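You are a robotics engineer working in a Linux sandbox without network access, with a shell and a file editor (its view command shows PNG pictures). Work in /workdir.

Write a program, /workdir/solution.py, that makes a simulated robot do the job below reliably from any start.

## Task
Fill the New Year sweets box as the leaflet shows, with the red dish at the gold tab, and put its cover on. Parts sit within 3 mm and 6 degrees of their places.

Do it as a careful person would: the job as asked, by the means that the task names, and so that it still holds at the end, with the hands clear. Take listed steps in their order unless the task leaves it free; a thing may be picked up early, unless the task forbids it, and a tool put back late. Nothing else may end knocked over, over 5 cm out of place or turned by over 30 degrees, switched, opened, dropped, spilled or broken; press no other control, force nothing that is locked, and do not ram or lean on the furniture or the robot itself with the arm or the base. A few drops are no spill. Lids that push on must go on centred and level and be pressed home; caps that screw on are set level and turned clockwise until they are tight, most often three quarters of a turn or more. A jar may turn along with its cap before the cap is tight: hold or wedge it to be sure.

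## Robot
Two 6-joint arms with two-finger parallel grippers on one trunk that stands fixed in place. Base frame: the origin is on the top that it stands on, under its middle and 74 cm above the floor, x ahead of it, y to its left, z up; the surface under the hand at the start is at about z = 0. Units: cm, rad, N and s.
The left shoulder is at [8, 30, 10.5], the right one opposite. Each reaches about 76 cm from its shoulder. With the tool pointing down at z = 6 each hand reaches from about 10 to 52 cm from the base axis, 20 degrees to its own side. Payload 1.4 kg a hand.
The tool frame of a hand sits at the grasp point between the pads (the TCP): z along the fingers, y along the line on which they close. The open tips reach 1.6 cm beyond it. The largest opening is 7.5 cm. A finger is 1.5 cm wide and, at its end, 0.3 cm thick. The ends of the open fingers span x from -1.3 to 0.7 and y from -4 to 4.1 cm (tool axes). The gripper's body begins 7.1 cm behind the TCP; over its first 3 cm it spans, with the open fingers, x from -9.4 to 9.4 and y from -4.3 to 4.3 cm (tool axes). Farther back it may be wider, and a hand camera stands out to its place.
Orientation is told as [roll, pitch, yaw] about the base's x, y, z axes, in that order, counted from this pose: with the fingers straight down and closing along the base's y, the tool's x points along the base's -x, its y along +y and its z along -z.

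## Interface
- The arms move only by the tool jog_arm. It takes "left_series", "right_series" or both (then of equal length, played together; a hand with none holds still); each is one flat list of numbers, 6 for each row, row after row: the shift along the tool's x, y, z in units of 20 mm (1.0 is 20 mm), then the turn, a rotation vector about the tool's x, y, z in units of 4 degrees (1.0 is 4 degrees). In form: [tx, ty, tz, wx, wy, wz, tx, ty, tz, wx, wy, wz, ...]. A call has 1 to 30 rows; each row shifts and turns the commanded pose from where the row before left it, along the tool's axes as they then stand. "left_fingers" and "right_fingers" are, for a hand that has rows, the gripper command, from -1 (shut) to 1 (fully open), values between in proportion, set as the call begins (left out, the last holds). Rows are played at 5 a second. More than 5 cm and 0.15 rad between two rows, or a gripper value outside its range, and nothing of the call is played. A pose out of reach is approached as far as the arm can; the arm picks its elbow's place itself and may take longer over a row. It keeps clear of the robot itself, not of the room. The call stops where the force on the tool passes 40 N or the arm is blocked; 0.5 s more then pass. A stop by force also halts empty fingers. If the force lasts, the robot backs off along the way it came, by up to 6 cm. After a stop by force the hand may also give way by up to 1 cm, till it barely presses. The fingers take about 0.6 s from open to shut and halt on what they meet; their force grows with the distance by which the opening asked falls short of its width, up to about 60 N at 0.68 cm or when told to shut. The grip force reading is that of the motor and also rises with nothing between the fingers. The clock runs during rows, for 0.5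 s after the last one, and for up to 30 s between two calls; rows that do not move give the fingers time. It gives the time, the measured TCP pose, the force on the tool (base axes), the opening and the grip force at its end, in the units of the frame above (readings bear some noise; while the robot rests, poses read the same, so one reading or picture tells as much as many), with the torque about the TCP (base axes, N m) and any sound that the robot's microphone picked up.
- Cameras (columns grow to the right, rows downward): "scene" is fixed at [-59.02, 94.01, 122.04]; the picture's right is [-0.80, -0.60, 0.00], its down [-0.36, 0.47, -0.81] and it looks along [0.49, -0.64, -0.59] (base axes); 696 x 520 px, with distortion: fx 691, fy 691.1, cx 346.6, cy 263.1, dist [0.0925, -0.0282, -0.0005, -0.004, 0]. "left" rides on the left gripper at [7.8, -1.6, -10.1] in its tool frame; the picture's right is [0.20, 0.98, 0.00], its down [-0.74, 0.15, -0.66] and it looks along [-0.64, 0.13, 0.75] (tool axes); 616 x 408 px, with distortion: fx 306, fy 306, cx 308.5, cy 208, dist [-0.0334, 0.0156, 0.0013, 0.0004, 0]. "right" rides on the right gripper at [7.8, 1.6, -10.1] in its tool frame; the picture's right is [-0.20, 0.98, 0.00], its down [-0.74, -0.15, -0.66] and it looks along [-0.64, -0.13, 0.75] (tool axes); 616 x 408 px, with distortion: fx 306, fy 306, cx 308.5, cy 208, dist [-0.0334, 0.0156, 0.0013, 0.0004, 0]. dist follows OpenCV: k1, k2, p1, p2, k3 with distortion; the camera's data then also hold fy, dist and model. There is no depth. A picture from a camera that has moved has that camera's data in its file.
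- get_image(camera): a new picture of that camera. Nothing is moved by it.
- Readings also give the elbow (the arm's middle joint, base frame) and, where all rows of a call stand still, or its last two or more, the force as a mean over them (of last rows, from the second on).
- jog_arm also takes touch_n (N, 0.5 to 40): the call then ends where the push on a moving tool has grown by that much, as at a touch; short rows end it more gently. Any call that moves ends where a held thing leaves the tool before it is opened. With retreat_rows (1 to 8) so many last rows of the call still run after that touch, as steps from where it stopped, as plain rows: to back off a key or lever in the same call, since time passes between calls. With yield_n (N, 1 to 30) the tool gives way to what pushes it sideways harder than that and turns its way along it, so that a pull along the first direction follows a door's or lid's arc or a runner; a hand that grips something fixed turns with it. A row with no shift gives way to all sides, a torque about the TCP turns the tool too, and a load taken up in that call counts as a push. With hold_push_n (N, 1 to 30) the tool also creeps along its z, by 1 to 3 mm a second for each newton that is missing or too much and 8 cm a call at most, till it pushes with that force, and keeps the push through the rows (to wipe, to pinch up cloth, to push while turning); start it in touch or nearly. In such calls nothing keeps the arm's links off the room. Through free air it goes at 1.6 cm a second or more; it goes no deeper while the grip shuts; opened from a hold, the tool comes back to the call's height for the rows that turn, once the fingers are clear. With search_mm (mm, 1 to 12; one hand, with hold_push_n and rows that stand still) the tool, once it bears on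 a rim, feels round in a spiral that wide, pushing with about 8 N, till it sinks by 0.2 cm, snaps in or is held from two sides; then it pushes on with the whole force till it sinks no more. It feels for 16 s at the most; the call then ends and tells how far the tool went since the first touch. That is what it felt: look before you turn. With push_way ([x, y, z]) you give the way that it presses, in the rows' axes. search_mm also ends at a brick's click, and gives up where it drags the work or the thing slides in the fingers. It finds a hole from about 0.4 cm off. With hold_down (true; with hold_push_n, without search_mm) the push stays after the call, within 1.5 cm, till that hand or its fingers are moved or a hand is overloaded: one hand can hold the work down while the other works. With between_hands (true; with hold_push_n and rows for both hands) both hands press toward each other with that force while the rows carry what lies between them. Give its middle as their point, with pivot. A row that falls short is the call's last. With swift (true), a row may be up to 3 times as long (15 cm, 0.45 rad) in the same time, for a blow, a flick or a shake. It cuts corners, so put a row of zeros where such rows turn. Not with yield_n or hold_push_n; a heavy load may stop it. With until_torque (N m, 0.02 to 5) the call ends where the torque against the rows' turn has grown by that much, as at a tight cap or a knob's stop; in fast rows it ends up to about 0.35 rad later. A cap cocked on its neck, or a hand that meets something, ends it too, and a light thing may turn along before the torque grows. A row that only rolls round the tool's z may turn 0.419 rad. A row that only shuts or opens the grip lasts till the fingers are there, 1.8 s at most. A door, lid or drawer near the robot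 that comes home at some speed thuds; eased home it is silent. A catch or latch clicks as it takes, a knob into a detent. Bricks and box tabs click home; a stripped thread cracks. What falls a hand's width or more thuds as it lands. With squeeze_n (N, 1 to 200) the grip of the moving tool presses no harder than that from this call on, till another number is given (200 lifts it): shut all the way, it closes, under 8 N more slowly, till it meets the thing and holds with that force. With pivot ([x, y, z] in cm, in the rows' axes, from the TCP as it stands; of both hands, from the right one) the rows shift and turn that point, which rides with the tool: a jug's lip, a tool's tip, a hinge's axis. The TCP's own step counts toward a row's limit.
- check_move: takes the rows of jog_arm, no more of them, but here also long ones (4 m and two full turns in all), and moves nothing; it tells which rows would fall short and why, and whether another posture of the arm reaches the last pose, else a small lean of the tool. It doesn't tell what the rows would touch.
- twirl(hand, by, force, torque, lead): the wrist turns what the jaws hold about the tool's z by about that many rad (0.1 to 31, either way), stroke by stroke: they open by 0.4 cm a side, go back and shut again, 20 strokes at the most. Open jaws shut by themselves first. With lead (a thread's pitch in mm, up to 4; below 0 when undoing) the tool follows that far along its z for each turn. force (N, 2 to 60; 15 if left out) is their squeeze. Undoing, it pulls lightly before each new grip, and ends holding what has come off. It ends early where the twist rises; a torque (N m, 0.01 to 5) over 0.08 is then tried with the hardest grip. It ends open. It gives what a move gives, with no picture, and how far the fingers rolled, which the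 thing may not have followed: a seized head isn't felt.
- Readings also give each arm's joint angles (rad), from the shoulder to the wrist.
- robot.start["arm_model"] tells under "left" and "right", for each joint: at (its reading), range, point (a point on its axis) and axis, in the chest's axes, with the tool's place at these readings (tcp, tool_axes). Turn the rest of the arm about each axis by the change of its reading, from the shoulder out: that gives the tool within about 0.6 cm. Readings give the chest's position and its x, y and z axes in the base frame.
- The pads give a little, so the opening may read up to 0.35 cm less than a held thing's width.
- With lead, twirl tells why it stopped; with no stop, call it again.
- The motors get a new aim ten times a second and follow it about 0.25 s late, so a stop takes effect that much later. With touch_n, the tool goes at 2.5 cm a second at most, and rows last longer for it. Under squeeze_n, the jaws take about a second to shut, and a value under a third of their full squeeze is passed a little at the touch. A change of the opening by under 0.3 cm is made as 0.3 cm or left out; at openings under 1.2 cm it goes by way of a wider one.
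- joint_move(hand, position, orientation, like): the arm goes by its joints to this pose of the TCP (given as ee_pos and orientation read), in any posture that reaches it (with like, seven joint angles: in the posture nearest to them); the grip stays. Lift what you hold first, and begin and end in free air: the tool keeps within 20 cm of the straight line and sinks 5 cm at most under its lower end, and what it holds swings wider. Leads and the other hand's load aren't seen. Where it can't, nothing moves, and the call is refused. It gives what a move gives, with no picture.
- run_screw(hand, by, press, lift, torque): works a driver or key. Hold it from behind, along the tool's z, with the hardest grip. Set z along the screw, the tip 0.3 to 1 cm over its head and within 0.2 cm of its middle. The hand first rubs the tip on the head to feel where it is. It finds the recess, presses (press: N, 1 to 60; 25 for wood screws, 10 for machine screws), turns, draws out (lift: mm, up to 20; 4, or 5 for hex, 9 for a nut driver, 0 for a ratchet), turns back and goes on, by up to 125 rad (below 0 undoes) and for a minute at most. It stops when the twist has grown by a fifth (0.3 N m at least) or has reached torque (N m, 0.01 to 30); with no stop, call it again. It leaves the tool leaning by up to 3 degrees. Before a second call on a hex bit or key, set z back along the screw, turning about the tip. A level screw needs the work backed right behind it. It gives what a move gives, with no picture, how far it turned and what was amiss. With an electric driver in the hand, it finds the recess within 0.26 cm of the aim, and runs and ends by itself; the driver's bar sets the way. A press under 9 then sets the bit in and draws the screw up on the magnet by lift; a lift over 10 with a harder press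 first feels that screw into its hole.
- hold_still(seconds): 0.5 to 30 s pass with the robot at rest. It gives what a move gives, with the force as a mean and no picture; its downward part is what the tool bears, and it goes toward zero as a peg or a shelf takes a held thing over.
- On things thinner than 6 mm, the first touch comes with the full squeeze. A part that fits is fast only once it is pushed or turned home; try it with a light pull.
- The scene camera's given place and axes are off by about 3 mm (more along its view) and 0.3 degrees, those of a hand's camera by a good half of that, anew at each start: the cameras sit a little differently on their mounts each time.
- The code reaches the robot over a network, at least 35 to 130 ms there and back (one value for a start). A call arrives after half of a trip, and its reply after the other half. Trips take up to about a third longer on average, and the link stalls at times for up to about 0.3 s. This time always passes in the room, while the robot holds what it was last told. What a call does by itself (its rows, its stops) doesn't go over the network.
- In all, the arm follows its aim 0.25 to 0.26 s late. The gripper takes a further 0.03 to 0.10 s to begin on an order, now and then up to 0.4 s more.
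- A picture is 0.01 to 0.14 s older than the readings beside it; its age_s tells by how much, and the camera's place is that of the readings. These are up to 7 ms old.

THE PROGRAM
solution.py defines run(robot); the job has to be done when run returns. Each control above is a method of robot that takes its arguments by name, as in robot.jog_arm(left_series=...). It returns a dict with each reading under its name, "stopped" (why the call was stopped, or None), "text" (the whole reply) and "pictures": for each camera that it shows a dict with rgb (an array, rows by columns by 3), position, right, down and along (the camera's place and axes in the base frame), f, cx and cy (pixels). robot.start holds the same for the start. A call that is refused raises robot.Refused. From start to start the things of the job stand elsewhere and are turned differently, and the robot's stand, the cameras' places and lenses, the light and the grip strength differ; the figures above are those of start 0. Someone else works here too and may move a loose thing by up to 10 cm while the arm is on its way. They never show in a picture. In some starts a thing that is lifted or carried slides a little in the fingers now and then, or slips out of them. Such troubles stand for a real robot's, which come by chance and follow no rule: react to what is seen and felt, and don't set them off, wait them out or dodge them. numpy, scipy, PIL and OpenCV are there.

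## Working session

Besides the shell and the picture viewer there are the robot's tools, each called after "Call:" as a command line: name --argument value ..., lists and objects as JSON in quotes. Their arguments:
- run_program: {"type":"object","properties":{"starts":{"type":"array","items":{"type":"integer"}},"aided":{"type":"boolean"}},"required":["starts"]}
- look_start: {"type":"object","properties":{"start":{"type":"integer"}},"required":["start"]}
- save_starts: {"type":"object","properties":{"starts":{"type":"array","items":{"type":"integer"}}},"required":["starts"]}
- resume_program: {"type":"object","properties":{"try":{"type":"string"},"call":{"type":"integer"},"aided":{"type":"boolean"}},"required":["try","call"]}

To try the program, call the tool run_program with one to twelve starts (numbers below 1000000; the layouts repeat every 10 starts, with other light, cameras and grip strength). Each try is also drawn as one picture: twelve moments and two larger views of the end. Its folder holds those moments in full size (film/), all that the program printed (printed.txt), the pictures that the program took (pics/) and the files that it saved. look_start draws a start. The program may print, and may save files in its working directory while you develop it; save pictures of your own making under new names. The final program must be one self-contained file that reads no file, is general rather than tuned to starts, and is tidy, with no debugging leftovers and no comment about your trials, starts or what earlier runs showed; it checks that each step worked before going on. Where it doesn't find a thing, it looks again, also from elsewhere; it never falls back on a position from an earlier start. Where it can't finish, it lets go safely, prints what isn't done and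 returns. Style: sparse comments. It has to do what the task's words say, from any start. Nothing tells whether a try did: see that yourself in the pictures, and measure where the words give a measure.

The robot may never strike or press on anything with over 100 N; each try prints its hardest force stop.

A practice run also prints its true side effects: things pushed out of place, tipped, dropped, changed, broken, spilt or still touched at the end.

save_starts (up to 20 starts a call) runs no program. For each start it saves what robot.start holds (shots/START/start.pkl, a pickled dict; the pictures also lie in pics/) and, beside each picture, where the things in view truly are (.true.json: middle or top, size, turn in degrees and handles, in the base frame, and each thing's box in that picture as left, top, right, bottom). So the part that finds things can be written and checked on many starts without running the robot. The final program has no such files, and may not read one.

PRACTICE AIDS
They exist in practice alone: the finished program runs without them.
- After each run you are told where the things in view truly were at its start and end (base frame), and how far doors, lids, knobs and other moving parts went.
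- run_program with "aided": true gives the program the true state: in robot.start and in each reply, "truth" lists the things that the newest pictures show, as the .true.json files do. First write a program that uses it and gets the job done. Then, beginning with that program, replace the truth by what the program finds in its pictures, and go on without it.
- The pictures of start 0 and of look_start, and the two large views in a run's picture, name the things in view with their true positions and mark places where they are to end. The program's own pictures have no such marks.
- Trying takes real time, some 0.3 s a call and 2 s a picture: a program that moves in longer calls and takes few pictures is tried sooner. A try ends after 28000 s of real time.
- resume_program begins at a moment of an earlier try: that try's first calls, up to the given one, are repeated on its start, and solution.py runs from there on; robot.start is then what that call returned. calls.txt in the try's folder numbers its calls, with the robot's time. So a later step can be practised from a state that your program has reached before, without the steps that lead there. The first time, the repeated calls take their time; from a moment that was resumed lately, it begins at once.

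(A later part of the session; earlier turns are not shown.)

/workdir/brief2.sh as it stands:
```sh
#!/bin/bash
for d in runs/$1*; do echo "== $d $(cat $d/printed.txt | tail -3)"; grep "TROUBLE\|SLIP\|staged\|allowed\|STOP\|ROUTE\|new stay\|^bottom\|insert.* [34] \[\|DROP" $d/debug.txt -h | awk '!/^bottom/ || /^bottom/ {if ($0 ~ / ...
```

Call:
run_program --starts '[720340,731451,742562,753673,764784,775895,786906,797017,808128,819239]'

```text
start 720340: the program ran to its end; ended at 417 s after 344 calls; force stops 0; side effects: none; picture: runs/041_start720340/film.png
truly, at the start (base frame, cm): lacquer sweets box middle [29.0, -21.0, 1.5], turned -87.0 degrees; ginger dish middle [29.8, -64.0, 1.6], turned -102.0 degrees; lotus seed dish middle [47.0, -45.7, 1.6], turned 178.0 degrees; coconut dish middle [17.7, -42.3, 1.6], turned -175.0 degrees; melon seed dish middle [46.6, -62.1, 1.6], turned 4.0 degrees; kumquat dish middle [4.6, -59.8, 1.6], turned -125.0 degrees; winter melon dish middle [33.2, -43.4, 1.6], turned -106.0 degrees; peanut dish middle [50.0, -9.0, 2.5], turned -89.0 degrees; sweets box cover middle [28.5, 11.9, 4.2], turned -177.0 degrees
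truly, at the end (base frame, cm): lacquer sweets box middle [29.0, -21.0, 1.5], turned -87.0 degrees; ginger dish middle [21.6, -21.4, 2.6], turned 93.0 degrees; lotus seed dish middle [26.1, -28.4, 2.6], turned 153.0 degrees; coconut dish middle [34.4, -27.8, 2.6], turned -148.0 degrees; melon seed dish middle [38.2, -20.7, 2.6], turned -87.0 degrees; kumquat dish middle [33.7, -13.8, 2.6], turned -27.0 degrees; winter melon dish middle [25.4, -14.1, 2.6], turned 33.0 degrees; peanut dish middle [29.8, -21.0, 3.5], turned -94.0 degrees; sweets box cover middle [29.9, -21.0, 5.2], turned 141.0 degrees; leaflet middle [65.2, -28.0, 13.3], turned -90.0 degrees; folded pink t-shirt middle [25.3, 90.7, 5.2], turned -90.0 degrees; folded white t-shirt middle [26.0, 90.7, 3.1], turned -89.0 degrees; folded blue t-shirt middle [24.7, 91.3, 1.0], turned -91.0 degrees

start 731451: the program ran to its end; ended at 497 s after 402 calls; force stops 0; side effects: none; picture: runs/041_start731451/film.png
truly, at the start (base frame, cm): lacquer sweets box middle [26.9, -24.2, 1.5], turned -92.0 degrees; ginger dish middle [30.6, -61.7, 1.6], turned -86.0 degrees; lotus seed dish middle [45.1, -50.0, 1.6], turned -109.0 degrees; coconut dish middle [20.7, -46.0, 1.6], turned -95.0 degrees; melon seed dish middle [48.2, -69.8, 1.6], turned 66.0 degrees; kumquat dish middle [14.1, -59.9, 1.6], turned 5.0 degrees; winter melon dish middle [31.1, -45.8, 1.6], turned -91.0 degrees; peanut dish middle [48.8, -4.1, 2.5], turned -74.0 degrees; sweets box cover middle [42.0, 17.3, 4.2], turned -6.0 degrees
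truly, at the end (base frame, cm): lacquer sweets box middle [26.9, -24.2, 1.5], turned -92.0 degrees; ginger dish middle [19.6, -24.1, 2.6], turned 89.0 degrees; lotus seed dish middle [23.5, -31.3, 2.6], turned 149.0 degrees; coconut dish middle [31.7, -31.5, 2.6], turned -151.0 degrees; melon seed dish middle [36.1, -24.6, 2.6], turned -91.0 degrees; kumquat dish middle [32.1, -17.3, 2.6], turned -32.0 degrees; winter melon dish middle [23.9, -17.1, 2.6], turned 29.0 degrees; peanut dish middle [27.8, -24.3, 3.5], turned -88.0 degrees; sweets box cover middle [27.9, -24.2, 5.2], turned -46.0 degrees; leaflet middle [65.9, -26.4, 13.3], turned -92.0 degrees; folded pink t-shirt middle [25.3, 90.7, 5.2], turned -90.0 degrees; folded white t-shirt middle [26.0, 90.7, 3.1], turned -89.0 degrees; folded blue t-shirt middle [24.7, 91.3, 1.0], turned -91.0 degrees

start 742562: the program ran to its end; ended at 503 s after 408 calls; force stops 0; side effects: none; picture: runs/041_start742562/film.png
truly, at the start (base frame, cm): lacquer sweets box middle [26.2, -24.2, 1.5], turned -90.0 degrees; ginger dish middle [28.9, -62.8, 1.6], turned 76.0 degrees; lotus seed dish middle [51.2, -55.6, 1.6], turned -16.0 degrees; coconut dish middle [7.1, -50.7, 1.6], turned -115.0 degrees; melon seed dish middle [55.6, -70.9, 1.6], turned -70.0 degrees; kumquat dish middle [7.1, -65.7, 1.6], turned -98.0 degrees; winter melon dish middle [35.3, -45.7, 1.6], turned -80.0 degrees; peanut dish middle [48.9, -14.8, 2.5], turned -88.0 degrees; sweets box cover middle [35.3, 10.8, 4.2], turned 175.0 degrees
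truly, at the end (base frame, cm): lacquer sweets box middle [26.2, -24.2, 1.5], turned -90.0 degrees; ginger dish middle [18.8, -24.3, 2.6], turned 91.0 degrees; lotus seed dish middle [23.0, -31.4, 2.6], turned 151.0 degrees; coconut dish middle [31.2, -31.4, 2.6], turned -150.0 degrees; melon seed dish middle [35.3, -24.1, 2.6], turned -90.0 degrees; kumquat dish middle [31.2, -17.1, 2.6], turned -30.0 degrees; winter melon dish middle [22.9, -17.1, 2.6], turned 30.0 degrees; peanut dish middle [27.0, -24.3, 3.5], turned -93.0 degrees; sweets box cover middle [26.9, -24.3, 5.2], turned 137.0 degrees; leaflet middle [65.9, -25.0, 13.3], turned -90.0 degrees; folded pink t-shirt middle [25.3, 90.7, 5.2], turned -90.0 degrees; folded white t-shirt middle [26.0, 90.7, 3.1], turned -89.0 degrees; folded blue t-shirt middle [24.7, 91.3, 1.0], turned -91.0 degrees
Trying the blue part again: it has slipped out of the fingers.
Trying the yellow part again: it has slipped out of the fingers.

start 753673: the program ran to its end; ended at 501 s after 404 calls; force stops 0; side effects: none; picture: runs/041_start753673/film.png
truly, at the start (base frame, cm): lacquer sweets box middle [29.1, -21.5, 1.5], turned -88.0 degrees; ginger dish middle [31.1, -72.0, 1.6], turned 84.0 degrees; lotus seed dish middle [45.9, -47.5, 1.6], turned -104.0 degrees; coconut dish middle [10.6, -46.8, 1.6], turned 34.0 degrees; melon seed dish middle [60.5, -60.1, 1.6], turned 11.0 degrees; kumquat dish middle [8.1, -65.8, 1.6], turned 144.0 degrees; winter melon dish middle [31.4, -52.1, 1.6], turned -83.0 degrees; peanut dish middle [49.9, -10.9, 2.5], turned -87.0 degrees; sweets box cover middle [36.0, 12.7, 4.2], turned 72.0 degrees; leaflet middle [65.7, -26.6, 13.3], turned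 -90.0 degrees
truly, at the end (base frame, cm): lacquer sweets box middle [29.1, -21.5, 1.5], turned -88.0 degrees; ginger dish middle [21.7, -21.8, 2.6], turned 91.0 degrees; lotus seed dish middle [26.1, -28.7, 2.6], turned 152.0 degrees; coconut dish middle [34.3, -28.5, 2.6], turned -148.0 degrees; melon seed dish middle [38.2, -21.2, 2.6], turned -88.0 degrees; kumquat dish middle [33.9, -14.2, 2.6], turned -28.0 degrees; winter melon dish middle [25.6, -14.5, 2.6], turned 32.0 degrees; peanut dish middle [30.0, -21.6, 3.5], turned -90.0 degrees; sweets box cover middle [30.0, -21.6, 5.2], turned 38.0 degrees; leaflet middle [65.7, -26.6, 13.3], turned -90.0 degrees; folded pink t-shirt middle [25.3, 90.7, 5.2], turned -90.0 degrees; folded white t-shirt middle [26.0, 90.7, 3.1], turned -89.0 degrees; folded blue t-shirt middle [24.7, 91.3, 1.0], turned -91.0 degrees
Trying the green part again: it has slid in the fingers.
Trying the yellow part again: it has slipped out of the fingers.

start 764784: the program ran to its end; ended at 431 s after 333 calls; force stops 0; side effects: none; picture: runs/041_start764784/film.png
truly, at the start (base frame, cm): lacquer sweets box middle [29.7, -23.9, 1.5], turned -178.0 degrees; ginger dish middle [30.3, -64.0, 1.6], turned -89.0 degrees; lotus seed dish middle [46.0, -49.6, 1.6], turned -109.0 degrees; coconut dish middle [17.8, -52.4, 1.6], turned 11.0 degrees; melon seed dish middle [50.6, -64.3, 1.6], turned -156.0 degrees; kumquat dish middle [14.7, -64.8, 1.6], turned -152.0 degrees; winter melon dish middle [34.5, -50.7, 1.6], turned -88.0 degrees; peanut dish middle [50.3, -14.0, 2.5], turned -86.0 degrees; sweets box cover middle [39.3, 10.4, 4.2], turned -71.0 degrees
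truly, at the end (base frame, cm): lacquer sweets box middle [29.7, -23.9, 1.5], turned -178.0 degrees; ginger dish middle [29.3, -16.6, 2.6], turned 2.0 degrees; lotus seed dish middle [22.5, -20.9, 2.6], turned 62.0 degrees; coconut dish middle [22.7, -29.2, 2.6], turned 122.0 degrees; melon seed dish middle [30.0, -33.0, 2.6], turned -178.0 degrees; kumquat dish middle [37.0, -28.8, 2.6], turned -118.0 degrees; winter melon dish middle [36.7, -20.3, 2.6], turned -58.0 degrees; peanut dish middle [29.7, -24.8, 3.5], turned -90.0 degrees; sweets box cover middle [29.7, -24.9, 5.2], turned -113.0 degrees; leaflet middle [66.2, -28.8, 13.3], turned -90.0 degrees; folded pink t-shirt middle [25.3, 90.7, 5.2], turned -90.0 degrees; folded white t-shirt middle [26.0, 90.7, 3.1], turned -89.0 degrees; folded blue t-shirt middle [24.7, 91.3, 1.0], turned -91.0 degrees

start 775895: the program ran to its end; ended at 417 s after 327 calls; force stops 0; side effects: none; picture: runs/041_start775895/film.png
truly, at the start (base frame, cm): lacquer sweets box middle [29.1, -25.0, 1.5], turned -86.0 degrees; ginger dish middle [29.8, -63.4, 1.6], turned -84.0 degrees; lotus seed dish middle [42.2, -48.6, 1.6], turned -86.0 degrees; coconut dish middle [20.0, -47.0, 1.6], turned -87.0 degrees; melon seed dish middle [47.3, -72.9, 1.6], turned 23.0 degrees; kumquat dish middle [15.4, -62.9, 1.6], turned -131.0 degrees; winter melon dish middle [30.2, -47.2, 1.6], turned -92.0 degrees; peanut dish middle [50.0, -18.0, 2.5], turned -92.0 degrees; sweets box cover middle [36.3, 12.1, 4.2], turned -67.0 degrees
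truly, at the end (base frame, cm): lacquer sweets box middle [29.1, -25.0, 1.5], turned -86.0 degrees; ginger dish middle [21.7, -25.6, 2.6], turned 94.0 degrees; lotus seed dish middle [26.4, -32.4, 2.6], turned 154.0 degrees; coconut dish middle [34.6, -31.9, 2.6], turned -146.0 degrees; melon seed dish middle [38.3, -24.5, 2.6], turned -87.0 degrees; kumquat dish middle [33.6, -17.7, 2.6], turned -26.0 degrees; winter melon dish middle [25.5, -18.1, 2.6], turned 34.0 degrees; peanut dish middle [30.0, -25.1, 3.5], turned -94.0 degrees; sweets box cover middle [30.1, -25.0, 5.2], turned -109.0 degrees; leaflet middle [65.7, -27.8, 13.3], turned -90.0 degrees; folded pink t-shirt middle [25.3, 90.7, 5.2], turned -90.0 degrees; folded white t-shirt middle [26.0, 90.7, 3.1], turned -89.0 degrees; folded blue t-shirt middle [24.7, 91.3, 1.0], turned -91.0 degrees

start 786906: the program ran to its end; ended at 533 s after 439 calls; force stops 0; side effects: none; picture: runs/041_start786906/film.png
truly, at the start (base frame, cm): lacquer sweets box middle [27.9, -20.6, 1.5], turned -84.0 degrees; ginger dish middle [26.9, -67.1, 1.6], turned 134.0 degrees; lotus seed dish middle [44.9, -49.2, 1.6], turned 70.0 degrees; coconut dish middle [10.6, -47.2, 1.6], turned 38.0 degrees; melon seed dish middle [57.7, -63.8, 1.6], turned -33.0 degrees; kumquat dish middle [6.2, -61.8, 1.6], turned -177.0 degrees; winter melon dish middle [31.8, -52.0, 1.6], turned -89.0 degrees; peanut dish middle [49.5, -12.2, 2.5], turned -82.0 degrees; sweets box cover middle [38.4, 16.2, 4.2], turned 102.0 degrees
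truly, at the end (base frame, cm): lacquer sweets box middle [27.9, -20.6, 1.5], turned -84.0 degrees; ginger dish middle [20.5, -21.3, 2.6], turned 97.0 degrees; lotus seed dish middle [25.5, -28.0, 2.6], turned 156.0 degrees; coconut dish middle [33.7, -27.1, 2.6], turned -143.0 degrees; melon seed dish middle [36.8, -19.5, 2.6], turned -84.0 degrees; kumquat dish middle [32.1, -13.0, 2.6], turned -24.0 degrees; winter melon dish middle [23.8, -13.8, 2.6], turned 37.0 degrees; peanut dish middle [28.7, -20.6, 3.5], turned -85.0 degrees; sweets box cover middle [28.7, -20.6, 5.2], turned 79.0 degrees; leaflet middle [65.9, -23.3, 13.3], turned -91.0 degrees; folded pink t-shirt middle [25.3, 90.7, 5.2], turned -90.0 degrees; folded white t-shirt middle [26.0, 90.7, 3.1], turned -89.0 degrees; folded blue t-shirt middle [24.7, 91.3, 1.0], turned -91.0 degrees

start 797017: the program ran to its end; ended at 442 s after 449 calls; force stops 0; side effects: none; picture: runs/041_start797017/film.png
truly, at the start (base frame, cm): lacquer sweets box middle [30.3, -24.3, 1.5], turned -91.0 degrees; ginger dish middle [22.9, -74.8, 1.6], turned -14.0 degrees; lotus seed dish middle [45.2, -47.2, 1.6], turned -91.0 degrees; coconut dish middle [20.3, -46.0, 1.6], turned -99.0 degrees; melon seed dish middle [41.5, -64.5, 1.6], turned -88.0 degrees; kumquat dish middle [11.4, -60.4, 1.6], turned -19.0 degrees; winter melon dish middle [31.0, -50.1, 1.6], turned -91.0 degrees; peanut dish middle [50.3, -12.8, 2.5], turned -93.0 degrees; sweets box cover middle [38.3, 9.4, 4.2], turned -82.0 degrees
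truly, at the end (base frame, cm): lacquer sweets box middle [30.3, -24.3, 1.5], turned -91.0 degrees; ginger dish middle [22.4, -74.1, 1.6], turned -14.0 degrees; lotus seed dish middle [45.2, -47.2, 1.6], turned -91.0 degrees; coconut dish middle [20.3, -46.0, 1.6], turned -99.0 degrees; melon seed dish middle [41.5, -64.5, 1.6], turned -88.0 degrees; kumquat dish middle [11.4, -60.4, 1.6], turned -19.0 degrees; winter melon dish middle [31.0, -50.1, 1.6], turned -91.0 degrees; peanut dish middle [50.3, -12.8, 2.5], turned -93.0 degrees; sweets box cover middle [38.3, 9.4, 4.2], turned -82.0 degrees
Trying the red part again: there is no way to carry it.
Trying the red part again: there is no way to carry it.
Trying the red part again: there is no way to carry it.
Trying the red part again: there is no way to carry it.
Trying the red part again: there is no way to carry it.
Trying the red part again: there is no way to carry it.
Trying the red part again: there is no way to carry it.
Trying the red part again: there is no way to carry it.
Trying the red part again: there is no way to carry it.
Trying the red part again: there is no way to carry it.
Trying the red part again: there is no way to carry it.
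Trying the red part again: there is no way to carry it.
Trying the red part again: there is no way to carry it.
Trying the red part again: there is no way to carry it.
Stopped: the red part would not go in. Not in place: red, blue, green, pink, white, yellow, purple, cover.

start 808128: the program ran to its end; ended at 455 s after 366 calls; force stops 0; side effects: none; picture: runs/041_start808128/film.png
truly, at the start (base frame, cm): lacquer sweets box middle [26.1, -22.7, 1.5], turned 179.0 degrees; ginger dish middle [28.9, -63.1, 1.6], turned -75.0 degrees; lotus seed dish middle [48.7, -45.9, 1.6], turned 72.0 degrees; coconut dish middle [15.6, -48.3, 1.6], turned -98.0 degrees; melon seed dish middle [44.2, -65.6, 1.6], turned 77.0 degrees; kumquat dish middle [11.2, -67.9, 1.6], turned 42.0 degrees; winter melon dish middle [30.7, -45.6, 1.6], turned -68.0 degrees; peanut dish middle [49.5, -14.1, 2.5], turned -92.0 degrees; sweets box cover middle [41.9, 15.9, 4.2], turned -117.0 degrees; leaflet middle [65.7, -26.3, 13.3], turned -90.0 degrees
truly, at the end (base frame, cm): lacquer sweets box middle [26.1, -22.8, 1.5], turned 179.0 degrees; ginger dish middle [26.2, -15.4, 2.6], turned -1.0 degrees; lotus seed dish middle [18.9, -19.5, 2.6], turned 59.0 degrees; coconut dish middle [18.8, -27.8, 2.6], turned 119.0 degrees; melon seed dish middle [25.7, -32.0, 2.6], turned 179.0 degrees; kumquat dish middle [33.1, -28.0, 2.6], turned -121.0 degrees; winter melon dish middle [33.3, -19.6, 2.6], turned -60.0 degrees; peanut dish middle [26.0, -23.8, 3.5], turned -95.0 degrees; sweets box cover middle [25.9, -23.7, 5.2], turned -151.0 degrees; leaflet middle [65.7, -26.3, 13.3], turned -90.0 degrees; folded pink t-shirt middle [25.3, 90.7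, 5.2], turned -90.0 degrees; folded white t-shirt middle [26.0, 90.7, 3.1], turned -89.0 degrees; folded blue t-shirt middle [24.7, 91.3, 1.0], turned -91.0 degrees

start 819239: the program ran to its end; ended at 416 s after 321 calls; force stops 0; side effects: none; picture: runs/041_start819239/film.png
truly, at the start (base frame, cm): lacquer sweets box middle [27.5, -21.4, 1.5], turned -89.0 degrees; ginger dish middle [30.6, -63.4, 1.6], turned -85.0 degrees; lotus seed dish middle [46.8, -45.7, 1.6], turned 81.0 degrees; coconut dish middle [17.7, -43.2, 1.6], turned 30.0 degrees; melon seed dish middle [44.5, -60.6, 1.6], turned -176.0 degrees; kumquat dish middle [12.8, -64.8, 1.6], turned -23.0 degrees; winter melon dish middle [33.4, -46.3, 1.6], turned -89.0 degrees; peanut dish middle [49.1, -15.3, 2.5], turned -83.0 degrees; sweets box cover middle [36.7, 12.7, 4.2], turned -175.0 degrees
truly, at the end (base frame, cm): lacquer sweets box middle [27.5, -21.4, 1.5], turned -89.0 degrees; ginger dish middle [20.1, -21.6, 2.6], turned 91.0 degrees; lotus seed dish middle [24.4, -28.6, 2.6], turned 151.0 degrees; coconut dish middle [32.6, -28.5, 2.6], turned -149.0 degrees; melon seed dish middle [36.8, -21.3, 2.6], turned -89.0 degrees; kumquat dish middle [32.4, -14.3, 2.6], turned -29.0 degrees; winter melon dish middle [24.2, -14.4, 2.6], turned 31.0 degrees; peanut dish middle [28.4, -21.5, 3.5], turned -78.0 degrees; sweets box cover middle [28.4, -21.5, 5.2], turned 150.0 degrees; leaflet middle [66.0, -19.7, 13.3], turned -90.0 degrees; folded pink t-shirt middle [25.3, 90.7, 5.2], turned -90.0 degrees; folded white t-shirt middle [26.0, 90.7, 3.1], turned -89.0 degrees; folded blue t-shirt middle [24.7, 91.3, 1.0], turned -91.0 degrees
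```

```bash
cd /workdir && ./brief2.sh 041_start797017 | head -80; wc -l src/*.py
```

```text
== runs/041_start797017 Trying the red part again: there is no way to carry it.
Trying the red part again: there is no way to carry it.
Stopped: the red part would not go in. Not in place: red, blue, green, pink, white, yellow, purple, cover.
NO ROUTE [ 24.52 -28.21  11.17]
NO ROUTE [ 24.52 -28.21  11.17]
NO ROUTE [ 24.52 -28.21   9.67]
TROUBLE red there is no way to carry it
NO ROUTE [ 24.59 -28.16  11.39]
NO ROUTE [ 24.59 -28.16  11.39]
NO ROUTE [ 24.59 -28.16   9.89]
TROUBLE red there is no way to carry it
NO ROUTE [ 24.42 -28.24  11.08]
NO ROUTE [ 24.42 -28.24  11.08]
NO ROUTE [ 24.42 -28.24   9.58]
TROUBLE red there is no way to carry it
NO ROUTE [ 24.45 -28.21  11.24]
NO ROUTE [ 24.45 -28.21  11.24]
NO ROUTE [ 24.45 -28.21   9.74]
TROUBLE red there is no way to carry it
NO ROUTE [ 24.5  -28.19  11.37]
NO ROUTE [ 24.5  -28.19  11.37]
NO ROUTE [ 24.5  -28.19   9.87]
TROUBLE red there is no way to carry it
NO ROUTE [ 24.44 -28.21  11.02]
NO ROUTE [ 24.44 -28.21  11.02]
NO ROUTE [ 24.44 -28.21   9.52]
TROUBLE red there is no way to carry it
NO ROUTE [ 24.44 -28.19  11.35]
NO ROUTE [ 24.44 -28.19  11.35]
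NO ROUTE [ 24.44 -28.19   9.85]
TROUBLE red there is no way to carry it
NO ROUTE [ 24.55 -28.13  11.29]
NO ROUTE [ 24.55 -28.13  11.29]
NO ROUTE [ 24.55 -28.13   9.79]
TROUBLE red there is no way to carry it
NO ROUTE [ 24.49 -28.16  11.35]
NO ROUTE [ 24.49 -28.16  11.35]
NO ROUTE [ 24.49 -28.16   9.85]
TROUBLE red there is no way to carry it
NO ROUTE [ 24.44 -28.19  11.18]
NO ROUTE [ 24.44 -28.19  11.18]
NO ROUTE [ 24.44 -28.19   9.68]
TROUBLE red there is no way to carry it
NO ROUTE [ 24.48 -28.16  11.22]
NO ROUTE [ 24.48 -28.16  11.22]
NO ROUTE [ 24.48 -28.16   9.72]
TROUBLE red there is no way to carry it
NO ROUTE [ 24.45 -28.17  11.04]
NO ROUTE [ 24.45 -28.17  11.04]
NO ROUTE [ 24.45 -28.17   9.54]
TROUBLE red there is no way to carry it
NO ROUTE [ 24.38 -28.2   11.27]
NO ROUTE [ 24.38 -28.2   11.27]
NO ROUTE [ 24.38 -28.2    9.77]
TROUBLE red there is no way to carry it
NO ROUTE [ 24.52 -28.12  11.28]
NO ROUTE [ 24.52 -28.12  11.28]
NO ROUTE [ 24.52 -28.12   9.78]
TROUBLE red there is no way to carry it
   99 src/a_geo.py
   59 src/b_chain.py
  150 src/b_hand.py
  140 src/c_shapes.py
  241 src/d_vision.py
  404 src/e_world.py
  597 src/f_job.py
   30 src/z_debug.py
 1720 total
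```

```bash
cd /workdir && cat src/f_job.py
```

```text
# ---------------------------------------------------------------- the job

OPENINGS = {**dict.fromkeys(SECTORS, 2.), 'purple': 3.4, 'cover': 5.}
WIDTHS = {**dict.fromkeys(SECTORS, .25), 'purple': 1.45, 'cover': 2.45}
TIP_HEIGHTS = {**dict.fromkeys(SECTORS, 1.65), 'purple': 2.8, 'cover': 6.3}
LEVELS = {**dict.fromkeys(STEPS, ((4.7, .18), (2.65, .12))), 'cover': ((4.8, .3), (3.5, .12))}
HOOK_OPENING = .3
BODY_MARGIN = .7
ROLLS = (0, 1., -1., 1.8, -1.8)
SWEEPS = [(np.linspace(-1.6, 1.2, 6) + shift, roll) for shift, roll in ((0, 0), (-.25, .7), (.1, -.5))]
SAG = 2.  # how far a carried thing may hang below its path
SIGHT_LINE = np.array([-np.sin(.42), -.06, np.cos(.42)])


def carry_height(name):
    return 10. if name == 'cover' else 7.8


def aim_of(name, place):
    return np.r_[place[:2, 3], 7. if name == 'cover' else 2.]


def hand_axes(yaw, tilt):
    return about_z(yaw) @ rotation([0, -tilt, 0]) @ FINGERS_DOWN


def corner_room(name, grasp):
    """How far the fingers, shut on one wall of a dish, stay from its other walls."""
    if name not in SECTORS:
        return np.inf
    (normals, offsets), points = SHAPES[name].inner, apply(grasp, hand_points(DISH_WALL, 50))
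    points = points[(points[:, 2] < DISH_HEIGHT) & (outside((normals, offsets), points) < .1)]
    others = np.abs(normals @ grasp[:2, 1]) < .8
    return -outside((normals[others], offsets[others]), points).max()


@functools.cache
def grasps_of(name):
    """Tool poses in the thing's frame, each with a penalty."""
    if name in SECTORS:
        wall = sector_outline(DISH_WALL / 2)
        walls = [(wall[-1], wall[0], (.33, .43, .57, .67), 0), (wall[0], wall[1], (.35, .55, .7), 1),
                 (wall[-2], wall[-1], (.3, .45, .65), 1)]
        walls += [(wall[i], wall[i + 1], (.5,), 1.6) for i in range(2, 6)]
        bites = [(a + (b - a) * share, np.arctan2(*(b - a)[::-1]) + flip, penalty)
                 for a, b, shares, penalty in walls for share in shares for flip in (0, np.pi)]
    else:
        bites = [((0, 0), 0, 0)]
    grasps = []
    for (bite, yaw, penalty), tilt in itertools.product(bites, np.radians([-28, -14, 0, 10, 20, 28, 36, 43, 50, 57])):
        grasp = pose([*bite, 0], hand_axes(yaw, tilt)) @ pose(-BITE)
        tips = BOX_WALL - FLOOR + .27 if bite[0] > 3 else TIP_HEIGHTS[name]
        grasp = raised(grasp, tips - apply(grasp, finger_sections(0, 1))[..., 2].min())
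        room = corner_room(name, grasp)
        if room > .35 and SHAPES[name].clearance(apply(grasp, hand_points(OPENINGS[name] + .3)), with_knob=False) > .05:
            grasps.append((grasp, penalty + 2 * max(tilt, -2 * tilt) + .2 / room))
    return grasps


def slant(grasp):
    """Penalty for a grasp from which the hand camera sees too little of a part to seat it."""
    return 8 * max(0, lean_of(-grasp) - .45)


def turns_of(name):
    return [upright(0, 0, yaw) for yaw in ([0] if name in SECTORS else np.radians(np.arange(0, 360, 10)))]


def through(stops):
    return [q for a, b in zip(stops, stops[1:]) for q in np.linspace(a, b, int(np.abs(b - a).max() / .05) + 2)[1:]]


class Job:
    def __init__(self, robot):
        self.robot = robot
        self.arm = Arm(robot, 'right')
        self.world = World(robot, self.arm)
        self.failed, self.origin, self.in_doubt = [], None, False
        self.sweeps = itertools.cycle(SWEEPS)

    # ---- moving about

    def room(self, T, points, without=()):
        """Clearance of points that ride on the tool, from the things and from the arm's own foot."""
        points = apply(T, points)
        own = min(length(points[:, :2] - self.arm.base).min() - 5.3, self.arm.polar(T[:3, 3])[0] - 14)
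        return min(own, self.world.clearance(points, without))

    def is_clear(self, path):
        points, start = hand_points(self.arm.opening), self.arm.tool(self.arm.aim)
        if self.world.held:
            hull = SHAPES[self.world.held].hull
            points = np.vstack([points, apply(self.world.in_hand, np.vstack([hull, hull - SAG * UP]))])
        needed = min(.6, self.room(start, points) - .1)
        return all(self.room(self.arm.tool(q), points) > needed for q in path)

    def perch(self, q):
        """A raised, drawn-in posture with the azimuth and the roll of q."""
        high = self.arm.reach(pose(self.arm.cartesian(30, 0, 18), hand_axes(0, .3)))
        return np.r_[q[0], high[1:5], q[5]]

    def free_routes(self, goal):
        start = self.arm.q
        for stops in ([], [self.perch((start + goal) / 2)], [self.perch(start), self.perch(goal)]):
            yield through([start, *stops, goal])

    def is_allowed(self, T, margin=0.):
        """Whether the robot can take the pose, and come nearer to its foot by the margin, without meeting itself."""
        arm = self.arm
        stops = [arm.joints(end) for end in (raised(T, 5.), T, raised(T, margin, arm.inward(T) - UP / 2))]
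        return (all(q is not None for q in stops)
                and arm.can_follow(through([arm.q, self.perch(arm.q), self.perch(stops[1]), *stops])))

    def level_routes(self, T, goal):
        """Paths on which the held thing stays level."""
        arm, start = self.arm, self.arm.tool(self.arm.aim)
        turn = (goal - arm.aim) @ [1, 0, 0, 0, 0, -1]
        turn += wrap(yaw_of(T @ inv(start)) - turn)
        rest = rotation_vector((about_z(turn) @ start[:3, :3]).T @ T[:3, :3])
        a, b = [np.r_[arm.polar(end[:3, 3]), end[2, 3]] for end in (start, T)]
        count = int(max(length(T[:3, 3] - start[:3, 3]) / 1.5, abs(turn) / .08, length(rest) / .05)) + 1
        for inward, upward in ((0, 0), (0, 2), (6, 0), (-6, 0), (6, 3), (-6, 3), (12, 0)):
            path = []
            for t in np.linspace(0, 1, count + 1)[1:]:
                place = a + (b - a) * t + np.array([-inward, 0, upward]) * min(1, 4 * t, 4 - 4 * t)
                R = about_z(turn * t) @ start[:3, :3] @ rotation(rest * t)
                path.append(arm.joints(pose(arm.cartesian(*place), R), .005))
            if all(q is not None for q in path):
                yield path

    def travel(self, T):
        goal = self.arm.joints(T, .005)
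        if goal is None:
            return False
        for path in self.level_routes(T, goal) if self.world.held else self.free_routes(goal):
            if self.is_clear(path) and self.arm.can_follow(path):
                return self.arm.play(self.thinned(path), pace=2.2 if self.world.held else 4.)
        debug('NO ROUTE', T[:3, 3])  #dbg
        return False

    @staticmethod
    def thinned(path):
        return path[::-1][::2][::-1]

    def park_left_arm(self):
        left = Arm(self.robot, 'left')
        radius, azimuth = left.polar(left.reading[:3, 3])
        stops = [(radius, azimuth, 14.), (30., (azimuth + 1.4) / 2, 15.), (24., 1.4, 15.)]
        left.play([left.reach(pose(left.cartesian(*stop), hand_axes(stop[1], .15))) for stop in stops], pace=4.)

    # ---- looking

    def view_from(self, target, roll, distance=25., least_tilt=0.):
        """Moves so that the hand camera sees the target clear of the fingers."""
        (radius, azimuth), points = self.arm.polar(target), hand_points(self.arm.opening)
        for beyond, tilt, farther in itertools.product((0, 4, 8), np.arange(least_tilt, 1., .15), (0, 5, 10, -4)):
            R = about_z(azimuth) @ rotation([0, -tilt, 0]) @ hand_axes(roll, 0)
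            middle = self.arm.cartesian(radius + beyond, azimuth, target[2])
            T = pose(middle - R @ ((distance + farther) * SIGHT_LINE + self.world.mount[:3, 3]), R)
            if (self.arm.joints(T, .06) is not None and apply(T, points)[:, 2].min() > 8.5
                    and self.room(T, points) > 1.5 and self.travel(T)):
                return True
        return False

    def look_at(self, name, place):
        return any(self.view_from(aim_of(name, place), roll) and name in self.world.look(name) for roll in ROLLS)

    def sweep(self, name):
        """Looks all over the table, each time from other places."""
        azimuths, roll = next(self.sweeps)
        for radius, turn, order in ((26, roll - 1.5, 1), (50, roll, -1)):
            for azimuth in azimuths[::order]:
                if self.view_from(self.arm.cartesian(radius, azimuth, 2.), turn, 28.) and name in self.world.look(name):
                    return True
        return False

    def find(self, name):
        """Looks for a thing where it is thought to be, then where the scene camera suggests, then everywhere."""
        world = self.world
        if name in world.poses and self.look_at(name, world.poses[name]):
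            return
        world.lose(name)
        hint = world.hint(name)
        if not (hint is not None and self.look_at(name, hint) or self.sweep(name) or self.sweep(name)):
            raise Trouble(f'the {name} part is not to be found')

    def find_box(self):
        """Looks at the box from several sides, until the arm is calibrated on it and its tab is known."""
        world = self.world
        self.find('box')
        for roll, distance, tilt, aside in ((1.3, 25, 0, 0), (-1.3, 25, 0, 0), (0, 30, .4, 0),
                                            (-.6, 24, 0, -8), (1.9, 25, 0, 0), (-1.9, 25, 0, 0),
                                            (0, 22, 0, 8), (1.3, 22, 0, -8), (-1.3, 22, 0, -8)):
            if world.pictures < 5 or not world.oriented:
                if self.view_from(aim_of('box', world.poses['box']) + [aside, 0, 0], roll, distance, tilt):
                    world.look('box')
        if not world.oriented:
            raise Trouble('the gold tab is not to be found')

    def survey(self):
        world = self.world
        self.park_left_arm()
        self.arm.grip(OPENINGS['red'])
        world.overview()
        self.find_box()
        for name in sorted(STEPS, key=lambda name: name not in world.poses):
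            if name not in world.sure:
                with contextlib.suppress(Trouble):
                    self.find(name)

    def inspect(self):
        """Looks over the parts in the box. Returns whether all of them are still in their places."""
        world = self.world
        seated = set(world.in_box)
        unproven = set(seated)
        for roll in ROLLS[:3]:
            if unproven and self.view_from(aim_of('box', world.poses['box']), roll, 31.):
                unproven -= set(world.look('box', *unproven)) & set(world.in_box)
        debug('inspected', unproven)  #dbg
        for name in unproven:
            world.in_box.pop(name, None)
            self.find(name)
        world.seen, self.in_doubt = {}, not seated <= set(world.in_box)
        return not self.in_doubt

    # ---- planning

    def effort(self, name, place, grasp):
        """How awkward it is to hold the thing at this place and to lift it; inf if it cannot be done."""
        T = place @ grasp
        ends = [self.arm.joints(T, .05)]
        lift = max(4.5, carry_height(name) - 1.8 - place[2, 3])
        ends.append(None if ends[0] is None else self.arm.joints(raised(T, lift)))
        if ends[1] is None:
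            return np.inf
        room = min(self.room(T, hand_points(OPENINGS[name] + .3), [name]),
                   self.room(T, finger_tips(WIDTHS[name]), [name]) + .15)
        if room < .25:
            return np.inf
        stretch = max(0, .55 - ends[1][2]) + abs(ends[0][4] - np.pi / 2) / 2
        failures = sum(length(difference(T, other) * [1, 1, 1, 6, 6, 6]) < 1.5 for other in self.failed)
        return .1 / min(self.arm.chain.margin(q) for q in ends) + .4 / room + 3 * stretch + 2 * failures

    def holds(self, name, place, grasp):
        """Ways to hold the thing at the place, as (effort, tool pose), easiest first."""
        rated = [(self.effort(name, place @ turn, grasp), place @ turn @ grasp) for turn in turns_of(name)]
        return sorted([pair for pair in rated if pair[0] < np.inf], key=rating)

    def options(self, name, place):
        """Grasps that work at the place, as (effort, tool pose, grasp), easiest first."""
        return sorted([(penalty + effort, T, grasp) for grasp, penalty in grasps_of(name)
                       for effort, T in self.holds(name, place, grasp)[:1]], key=rating)

    def crowding(self, T):
        """Penalty for a pose at which the arm comes near the robot's body; inf if it would meet it."""
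        return 0 if self.is_allowed(T, BODY_MARGIN) else 5 if self.is_allowed(T) else np.inf

    def easiest(self, moves):
        """The easiest of the moves (effort, tool pose to take, tool pose to leave, spot) that the robot allows."""
        best = np.inf, None, None, None
        for effort, take, leave, spot in sorted(moves, key=rating)[:12]:
            if effort < best[0] and self.is_allowed(take):
                best = min(best, (effort + self.crowding(leave), take, leave, spot), key=rating)
                if best[0] != effort: debug('  not allowed', effort, take[:3, 3], leave[:3, 3])  #dbg
        return best

    def plan(self, name, aside=False):
        """The tool pose to take the thing with, and a spot on the table if it is not to go straight into the box."""
        here, seat = self.world.poses[name], self.world.poses['box'] @ seat_of(name)
        picks = self.options(name, here)
        best = self.easiest([(taking + leaving + slant(grasp), take, leave, None) for taking, take, grasp in picks
                             if not aside for leaving, leave in self.holds(name, seat, grasp)[:1]])
        debug('plan', name, len(picks), 'direct', best[0])  #dbg
        if best[0] > 4.5:
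            finals, staged = [(0, grasp) for _, _, grasp in picks[:1]], []
            if not aside:
                finals = [(effort + slant(grasp) + self.crowding(T), grasp)
                          for effort, T, grasp in self.options(name, seat)[:6]]
                finals = sorted(finals, key=rating)[:4]
            for spot in itertools.islice(self.free_spots(name, here), 200):
                last = min((final + effort for final, grasp in finals for effort, _ in self.holds(name, spot, grasp)[:1]),
                           default=np.inf)
                if last < best[0] - 1:
                    way = .05 * length((spot - here)[:2, 3])
                    staged += [(way + taking + leaving + last, take, leave, spot) for taking, take, grasp in picks[:8]
                               for leaving, leave in self.holds(name, spot, grasp)[:1]]
            staged = self.easiest(staged)
            debug('  staged', staged[0])  #dbg
            best = staged if staged[0] < np.inf else best
        if best[0] == np.inf:
            raise Trouble('there is no way to take it')
        return best[1], best[3]

    def free_spots(self, name, near):
        """Free places on the table, within the spread of the things, nearest first."""
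        world = self.world
        table = cv2.convexHull(np.array([self.arm.base, *[stay.place[:2] for stay in world.history]], np.float32))
        spots = [self.arm.cartesian(radius, azimuth, 0) for radius in range(23, 48, 3)
                 for azimuth in np.arange(-2, 1.3, 3 / radius)]
        for spot in sorted(spots, key=lambda spot: length(spot - near[:3, 3])):
            if cv2.pointPolygonTest(table, (spot[0], spot[1]), True) > -2:
                for turn in np.radians(np.arange(0, 360, 30)) if name in SECTORS else [0]:
                    place = upright(*spot[:2], yaw_of(near) + turn)
                    if world.room_at(name, place) > 1.8:
                        yield place

    # ---- handling

    def pick(self, name, T):
        """Takes the thing with the tool pose T and lifts it. Returns False if it has to be planned anew."""
        arm, world = self.arm, self.world
        planned, way = world.poses[name], world.poses[name][:3, 2]
        arm.grip(OPENINGS[name])
        self.failed.append(T)
        if not self.travel(raised(T, 4.5, way)):
            raise Trouble('there is no way to it')
        if name not in world.look(name):
            raise Trouble('it is not in sight')
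        place, grasp = turned_like(name, world.seen[name], planned), inv(planned) @ T
        change = difference(planned, place)
        debug('pick', name, change, 'grasp', grasp[:3, 3], np.degrees(lean_of(-grasp)), 'lean', np.degrees(lean_of(place)))  #dbg
        if length(change[:3]) > 1.2 or length(change[3:]) > .15 or self.effort(name, place, grasp) == np.inf:
            return False
        T, way = place @ grasp, place[:3, 2]
        if not arm.arrive(raised(T, 2.4, way), .15, 2) or arm.lower(T, 1.3, way) > .5:
            raise Trouble('the fingers did not get down to it')
        world.in_hand = taken = inv(arm.tool()) @ place
        world.handled.add(name)
        world.inserted.discard(name)
        world.stays.pop(name, None)
        world.in_box.pop(name, None)
        arm.grip(0)
        debug('gripped', arm.opening, arm.reply['right_finger_force'], arm.reply['right_wrist_force'], (arm.tool()[:3, 3] - T[:3, 3]) * 10)  #dbg
        if abs(arm.opening - WIDTHS[name]) > .2 + .15 * WIDTHS[name] or arm.opening < .08:
            raise Trouble('the fingers did not shut on it')
        world.held, self.origin = name, place
        self.failed.pop()
        arm.rise(max(2., carry_height(name) - apply(place, SHAPES[name].hull)[:, 2].min()))
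        if name not in world.look() and name not in world.look():
            raise Trouble('it does not show in the hand')
        slide = offset(name, taken, world.in_hand)
        debug('in hand', slide[:3] * 10, np.degrees(slide[3:]), arm.opening)  #dbg
        if slide[2] < -.5 or length(slide[3:]) > .2:
            raise Trouble('it has slid in the fingers')
        return True

    def hooks(self, name):
        """Tool poses with the fingertips just behind the near wall of a dish."""
        arm, place = self.arm, self.world.poses[name]
        radius, azimuth = arm.polar(place[:3, 3])
        for tilt, beyond in itertools.product(np.radians([35, 45, 52, 58, 63]), np.arange(-4, 2, .3)):
            tip = arm.cartesian(radius + beyond, azimuth, 2.3)
            T = pose(tip, about_z(azimuth) @ rotation([0, -tilt, 0]) @ hand_axes(-np.pi / 2, 0)) @ pose([-.2, 0, -1.6])
            if (outside(SHAPES[name].inner, apply(inv(place), tip[None]))[0] < 0
                    and self.room(T, hand_points(HOOK_OPENING, 30)) > .3
                    and arm.joints(T) is not None and arm.joints(raised(T, 3.5)) is not None):
                yield T

    def draw_near(self, name):
        """Pulls a dish that stands too far off to be grasped toward the arm."""
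        arm, world = self.arm, self.world
        arm.grip(HOOK_OPENING)
        T, place = next(self.hooks(name), None), world.poses[name]
        if T is None or not self.travel(raised(T, 3.5)):
            raise Trouble('it is out of reach')
        world.look(name)
        if length((world.poses[name] - place)[:2, 3]) > 1:
            return
        inward = arm.inward(place)
        points = np.vstack([hand_points(HOOK_OPENING), apply(inv(T) @ raised(place, 1.), SHAPES[name].hull)])
        pulls = list(itertools.takewhile(lambda pull: self.room(raised(T, pull, inward), points, [name]) > .3, range(1, 12)))
        if not pulls or not arm.arrive(raised(T, 2.), .3, 2) or arm.lower(T) > .7:
            raise Trouble('it cannot be drawn near')
        arm.play([arm.reach(raised(T, pull, inward)) - arm.lag for pull in pulls], pace=.7)
        arm.rise(4.)
        world.poses[name] = raised(place, pulls[-1], inward)
        world.stays.pop(name, None)
        self.find(name)

    def tool_for(self, name, place):
        """The tool pose that brings the held thing to the place; round things keep their present turn."""
        return turned_like(name, place, self.arm.tool() @ self.world.in_hand) @ inv(self.world.in_hand)

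    def carry(self, name, place):
        """Brings the held thing over the place."""
        holds = [T for _, T in self.holds(name, place, inv(self.world.in_hand))[:6]]
        T = self.tool_for(name, place)
        if not holds and self.arm.joints(T, .015) is not None and self.room(T, hand_points(OPENINGS[name]), [name]) > 0:
            holds = [T]
        return any(self.is_allowed(T, margin) and self.travel(raised(T, carry_height(name) - less - place[2, 3]))
                   for less, margin in ((0, BODY_MARGIN), (0, 0), (1.5, 0)) for T in holds)

    def release(self):
        arm, world = self.arm, self.world
        name, world.held = world.held, None
        world.poses[name] = arm.tool() @ world.in_hand
        arm.grip(OPENINGS[name])
        arm.rise(5.)

    def set_down(self, name, spot):
        if not self.carry(name, spot):
            return False
        self.world.look()
        if self.world.room_at(name, spot) < .5:
            return False
        T = self.tool_for(name, spot)
        self.arm.arrive(raised(T, 1.5), .3, 1)
        if self.arm.lower(raised(T, -.2)) > 1.:
            self.arm.rise(3.)
            return False
        self.release()
        self.world.look(name)
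        return True

    def spot_box(self):
        """Looks for the box with a thing in the hand, if need be from higher up and from the sides."""
        world, start = self.world, self.arm.tool()
        for shift in ((0, 0, 0), (0, 0, 7), (9, 0, 7), (0, 9, 7), (-9, 0, 7), (0, -9, 7)):
            if (not any(shift) or self.travel(pose(shift) @ start)) and 'box' in world.look('box') and world.oriented:
                return
        world.oriented = False
        raise Trouble('the box does not show')

    def sight(self, name):
        """How far the held thing is from its seat."""
        world = self.world
        for _ in range(2):
            seen = world.look('box')
            if 'box' in seen and name in seen and world.oriented:
                miss = offset(name, seen['box'] @ seat_of(name), seen[name])
                if length(miss[:2]) < 2.5 and abs(miss[5]) < .3:
                    return miss
        raise Trouble('it does not show over its seat')

    def hover(self, name):
        """Brings the held thing over its seat, wherever the box stands by now."""
        world, seat = self.world, seat_of(name)
        for _ in range(4):
            if not self.carry(name, world.poses['box'] @ seat):
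                raise Trouble('there is no way to carry it')
            self.spot_box()
            miss = offset(name, world.seen['box'] @ seat, world.poses[name])
            if length(miss[:2]) < 1.5 and abs(miss[5]) < .2:
                return

    def seat_tool(self, name, level):
        """The tool pose that has the held thing straight over its seat, with its foot at the level."""
        seat = seat_of(name)
        return raised(self.tool_for(name, self.world.seen['box'] @ seat), level - seat[2, 3])

    def line_up(self, name, level, tolerance, straight_down=False):
        for attempt in range(5):
            if straight_down and attempt == 0:
                self.arm.lower(self.seat_tool(name, level), 1.2)
            else:
                self.arm.arrive(self.seat_tool(name, level), .1, 3)
            miss = self.sight(name)
            debug('insert', level, attempt, miss[:3] * 10, np.degrees(miss[3:]), self.arm.opening)  #dbg
            if length(miss[:2]) + 3 * abs(miss[5]) < tolerance + .02 * attempt:
                return

    def insert(self, name):
        """Lowers the held thing to its seat, lining it up above each rim that it has to pass."""
        world, floor, (upper, lower) = self.world, seat_of(name)[2, 3], LEVELS[name]
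        self.hover(name)
        self.line_up(name, *upper)
        for attempt in range(6):
            self.line_up(name, *lower, straight_down=attempt == 0)
            self.arm.lower(self.seat_tool(name, floor - .12))
            miss = self.sight(name)
            debug('bottom', miss[:3] * 10, np.degrees(miss[3:]))  #dbg
            if miss[2] < .4 + .04 * attempt and length(miss[:2]) < (.5 if name == 'cover' else .16 + .04 * attempt):
                self.release()
                world.inserted.add(name)
                world.stays['box'] = Stay(world.poses['box'])
                world.look('box', name)
                return True
            self.arm.rise(max(.5, lower[0] + .5 - floor - miss[2]))
        return False

    def free_hand(self):
        """Puts down what is held, if possible on a free spot, and lifts the hand."""
        arm, world = self.arm, self.world
        name = world.held
        try:
            if name:
                low = apply(arm.tool() @ world.in_hand, SHAPES[name].hull)[:, 2].min()
                if low < carry_height(name) - 1:
                    arm.rise(carry_height(name) - low)
                spots = (spot for spot in self.free_spots(name, self.origin) if self.holds(name, spot, inv(world.in_hand)))
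                if not any(self.set_down(name, spot) for spot in itertools.islice(spots, 8)):
                    arm.lower(raised(arm.tool(), -carry_height(name) - 1))
                    self.release()
                return
        except Slipped:
            pass
        self.let_go()

    def let_go(self):
        arm, world = self.arm, self.world
        if world.held:
            place = arm.tool() @ world.in_hand
            world.poses[world.held] = raised(place, min(0, FLOOR + DISH_HEIGHT - place[2, 3]))
        name, world.held, arm.gripping = world.held, None, False
        if arm.opening > .08:
            arm.grip(max(arm.opening, OPENINGS[name] if name else arm.opening + 1.5 * (arm.opening < 1.9)))
        arm.rise(np.clip(14 - arm.tool()[2, 3], 3, 8))

    def transfer(self, name, aside=False):
        """Moves the part to its seat, or to a spot on the table on the way there."""
        T, spot = self.plan(name, aside)
        if self.pick(name, T):
            if not (self.insert(name) if spot is None else self.set_down(name, spot)):
                raise Trouble('it did not go down to its place')
            if spot is None and name not in self.world.in_box:
                self.world.seen, self.in_doubt = {}, True

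    def advance(self, name):
        """One attempt to bring the part nearer to its seat. What lies loose on the box is dealt with first."""
        world = self.world
        if not world.oriented:
            self.find_box()
        uncertain = world.loose() | ({name} if self.in_doubt or name not in world.sure else set())
        for other in sorted(uncertain - set(world.seen)):
            self.find(other)
        if name in world.in_box:
            return
        topmost = world.topmost_on_box()
        if not topmost and (self.in_doubt or name == 'cover') and not self.inspect():
            return
        moved = topmost or name
        if moved != 'cover' and not topmost and not self.options(moved, world.poses[moved]):
            self.draw_near(moved)
            return
        self.transfer(moved, aside=moved != name or topmost == 'cover')

    def centre_cover(self, tolerance):
        """Looks at the seated cover from above. Returns whether it is centred; if not, it is set anew."""
        world, misses = self.world, []
        for roll in ROLLS:
            if len(misses) < 2 and self.view_from(aim_of('cover', world.poses['cover']), roll, 27.):
                seen = world.look('box', 'cover')
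                if 'box' in seen and 'cover' in seen:
                    misses.append((seen['cover'] - seen['box'] @ seat_of('cover'))[:2, 3])
        debug('COVER', *np.array(misses) * 10)  #dbg
        if not misses or 'cover' not in world.in_box:
            raise Trouble('the cover does not show on the box')
        if length(np.mean(misses, 0)) < tolerance:
            return True
        self.transfer('cover')
        return False

    def assemble(self):
        world, attempts = self.world, collections.Counter()
        while True:
            name = next((name for name in STEPS if name not in world.in_box), None)
            attempts[name] += 1
            if attempts[name] == 1:
                self.failed = []
                save_state(self, name)  #dbg
            if attempts[name] > 14:
                raise Trouble(f'the {name} part would not go in' if name else 'the cover may be off centre')
            try:
                if name:
                    self.advance(name)
                elif self.centre_cover(.14 + .03 * attempts[name]):
                    return
            except Trouble as trouble:
                debug('SLIPPED' if isinstance(trouble, Slipped) else 'TROUBLE', name, trouble)  #dbg
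                print(f'Trying the {name or "cover"} part again: {trouble}.')
                if isinstance(trouble, Slipped):
                    self.let_go()
                else:
                    self.free_hand()
                world.seen, self.in_doubt = {}, True

    def withdraw(self):
        for step in (self.free_hand, self.let_go):
            if self.world.held or self.arm.gripping:
                with contextlib.suppress(Trouble, self.robot.Refused):
                    step()
        with contextlib.suppress(Trouble, self.robot.Refused):
            if not self.travel(self.arm.tool(self.perch(self.arm.q))):
                self.arm.rise(8.)


def run(robot):
    job = Job(robot)
    try:
        job.survey()
        debug('cal', np.degrees(job.arm.offsets), job.arm.shift, job.world.mount_error[:3], np.degrees(job.world.mount_error[3:]))  #dbg
        for n, T in job.world.poses.items(): debug(n, T[:2, 3], np.degrees(yaw_of(T)))  #dbg
        job.assemble()
    except (Trouble, robot.Refused, np.linalg.LinAlgError) as trouble:
        missing = [name for name in STEPS if name not in job.world.in_box]
        print(f'Stopped: {trouble}. Not in place: {", ".join(missing) or "none"}.')
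    job.withdraw()
```

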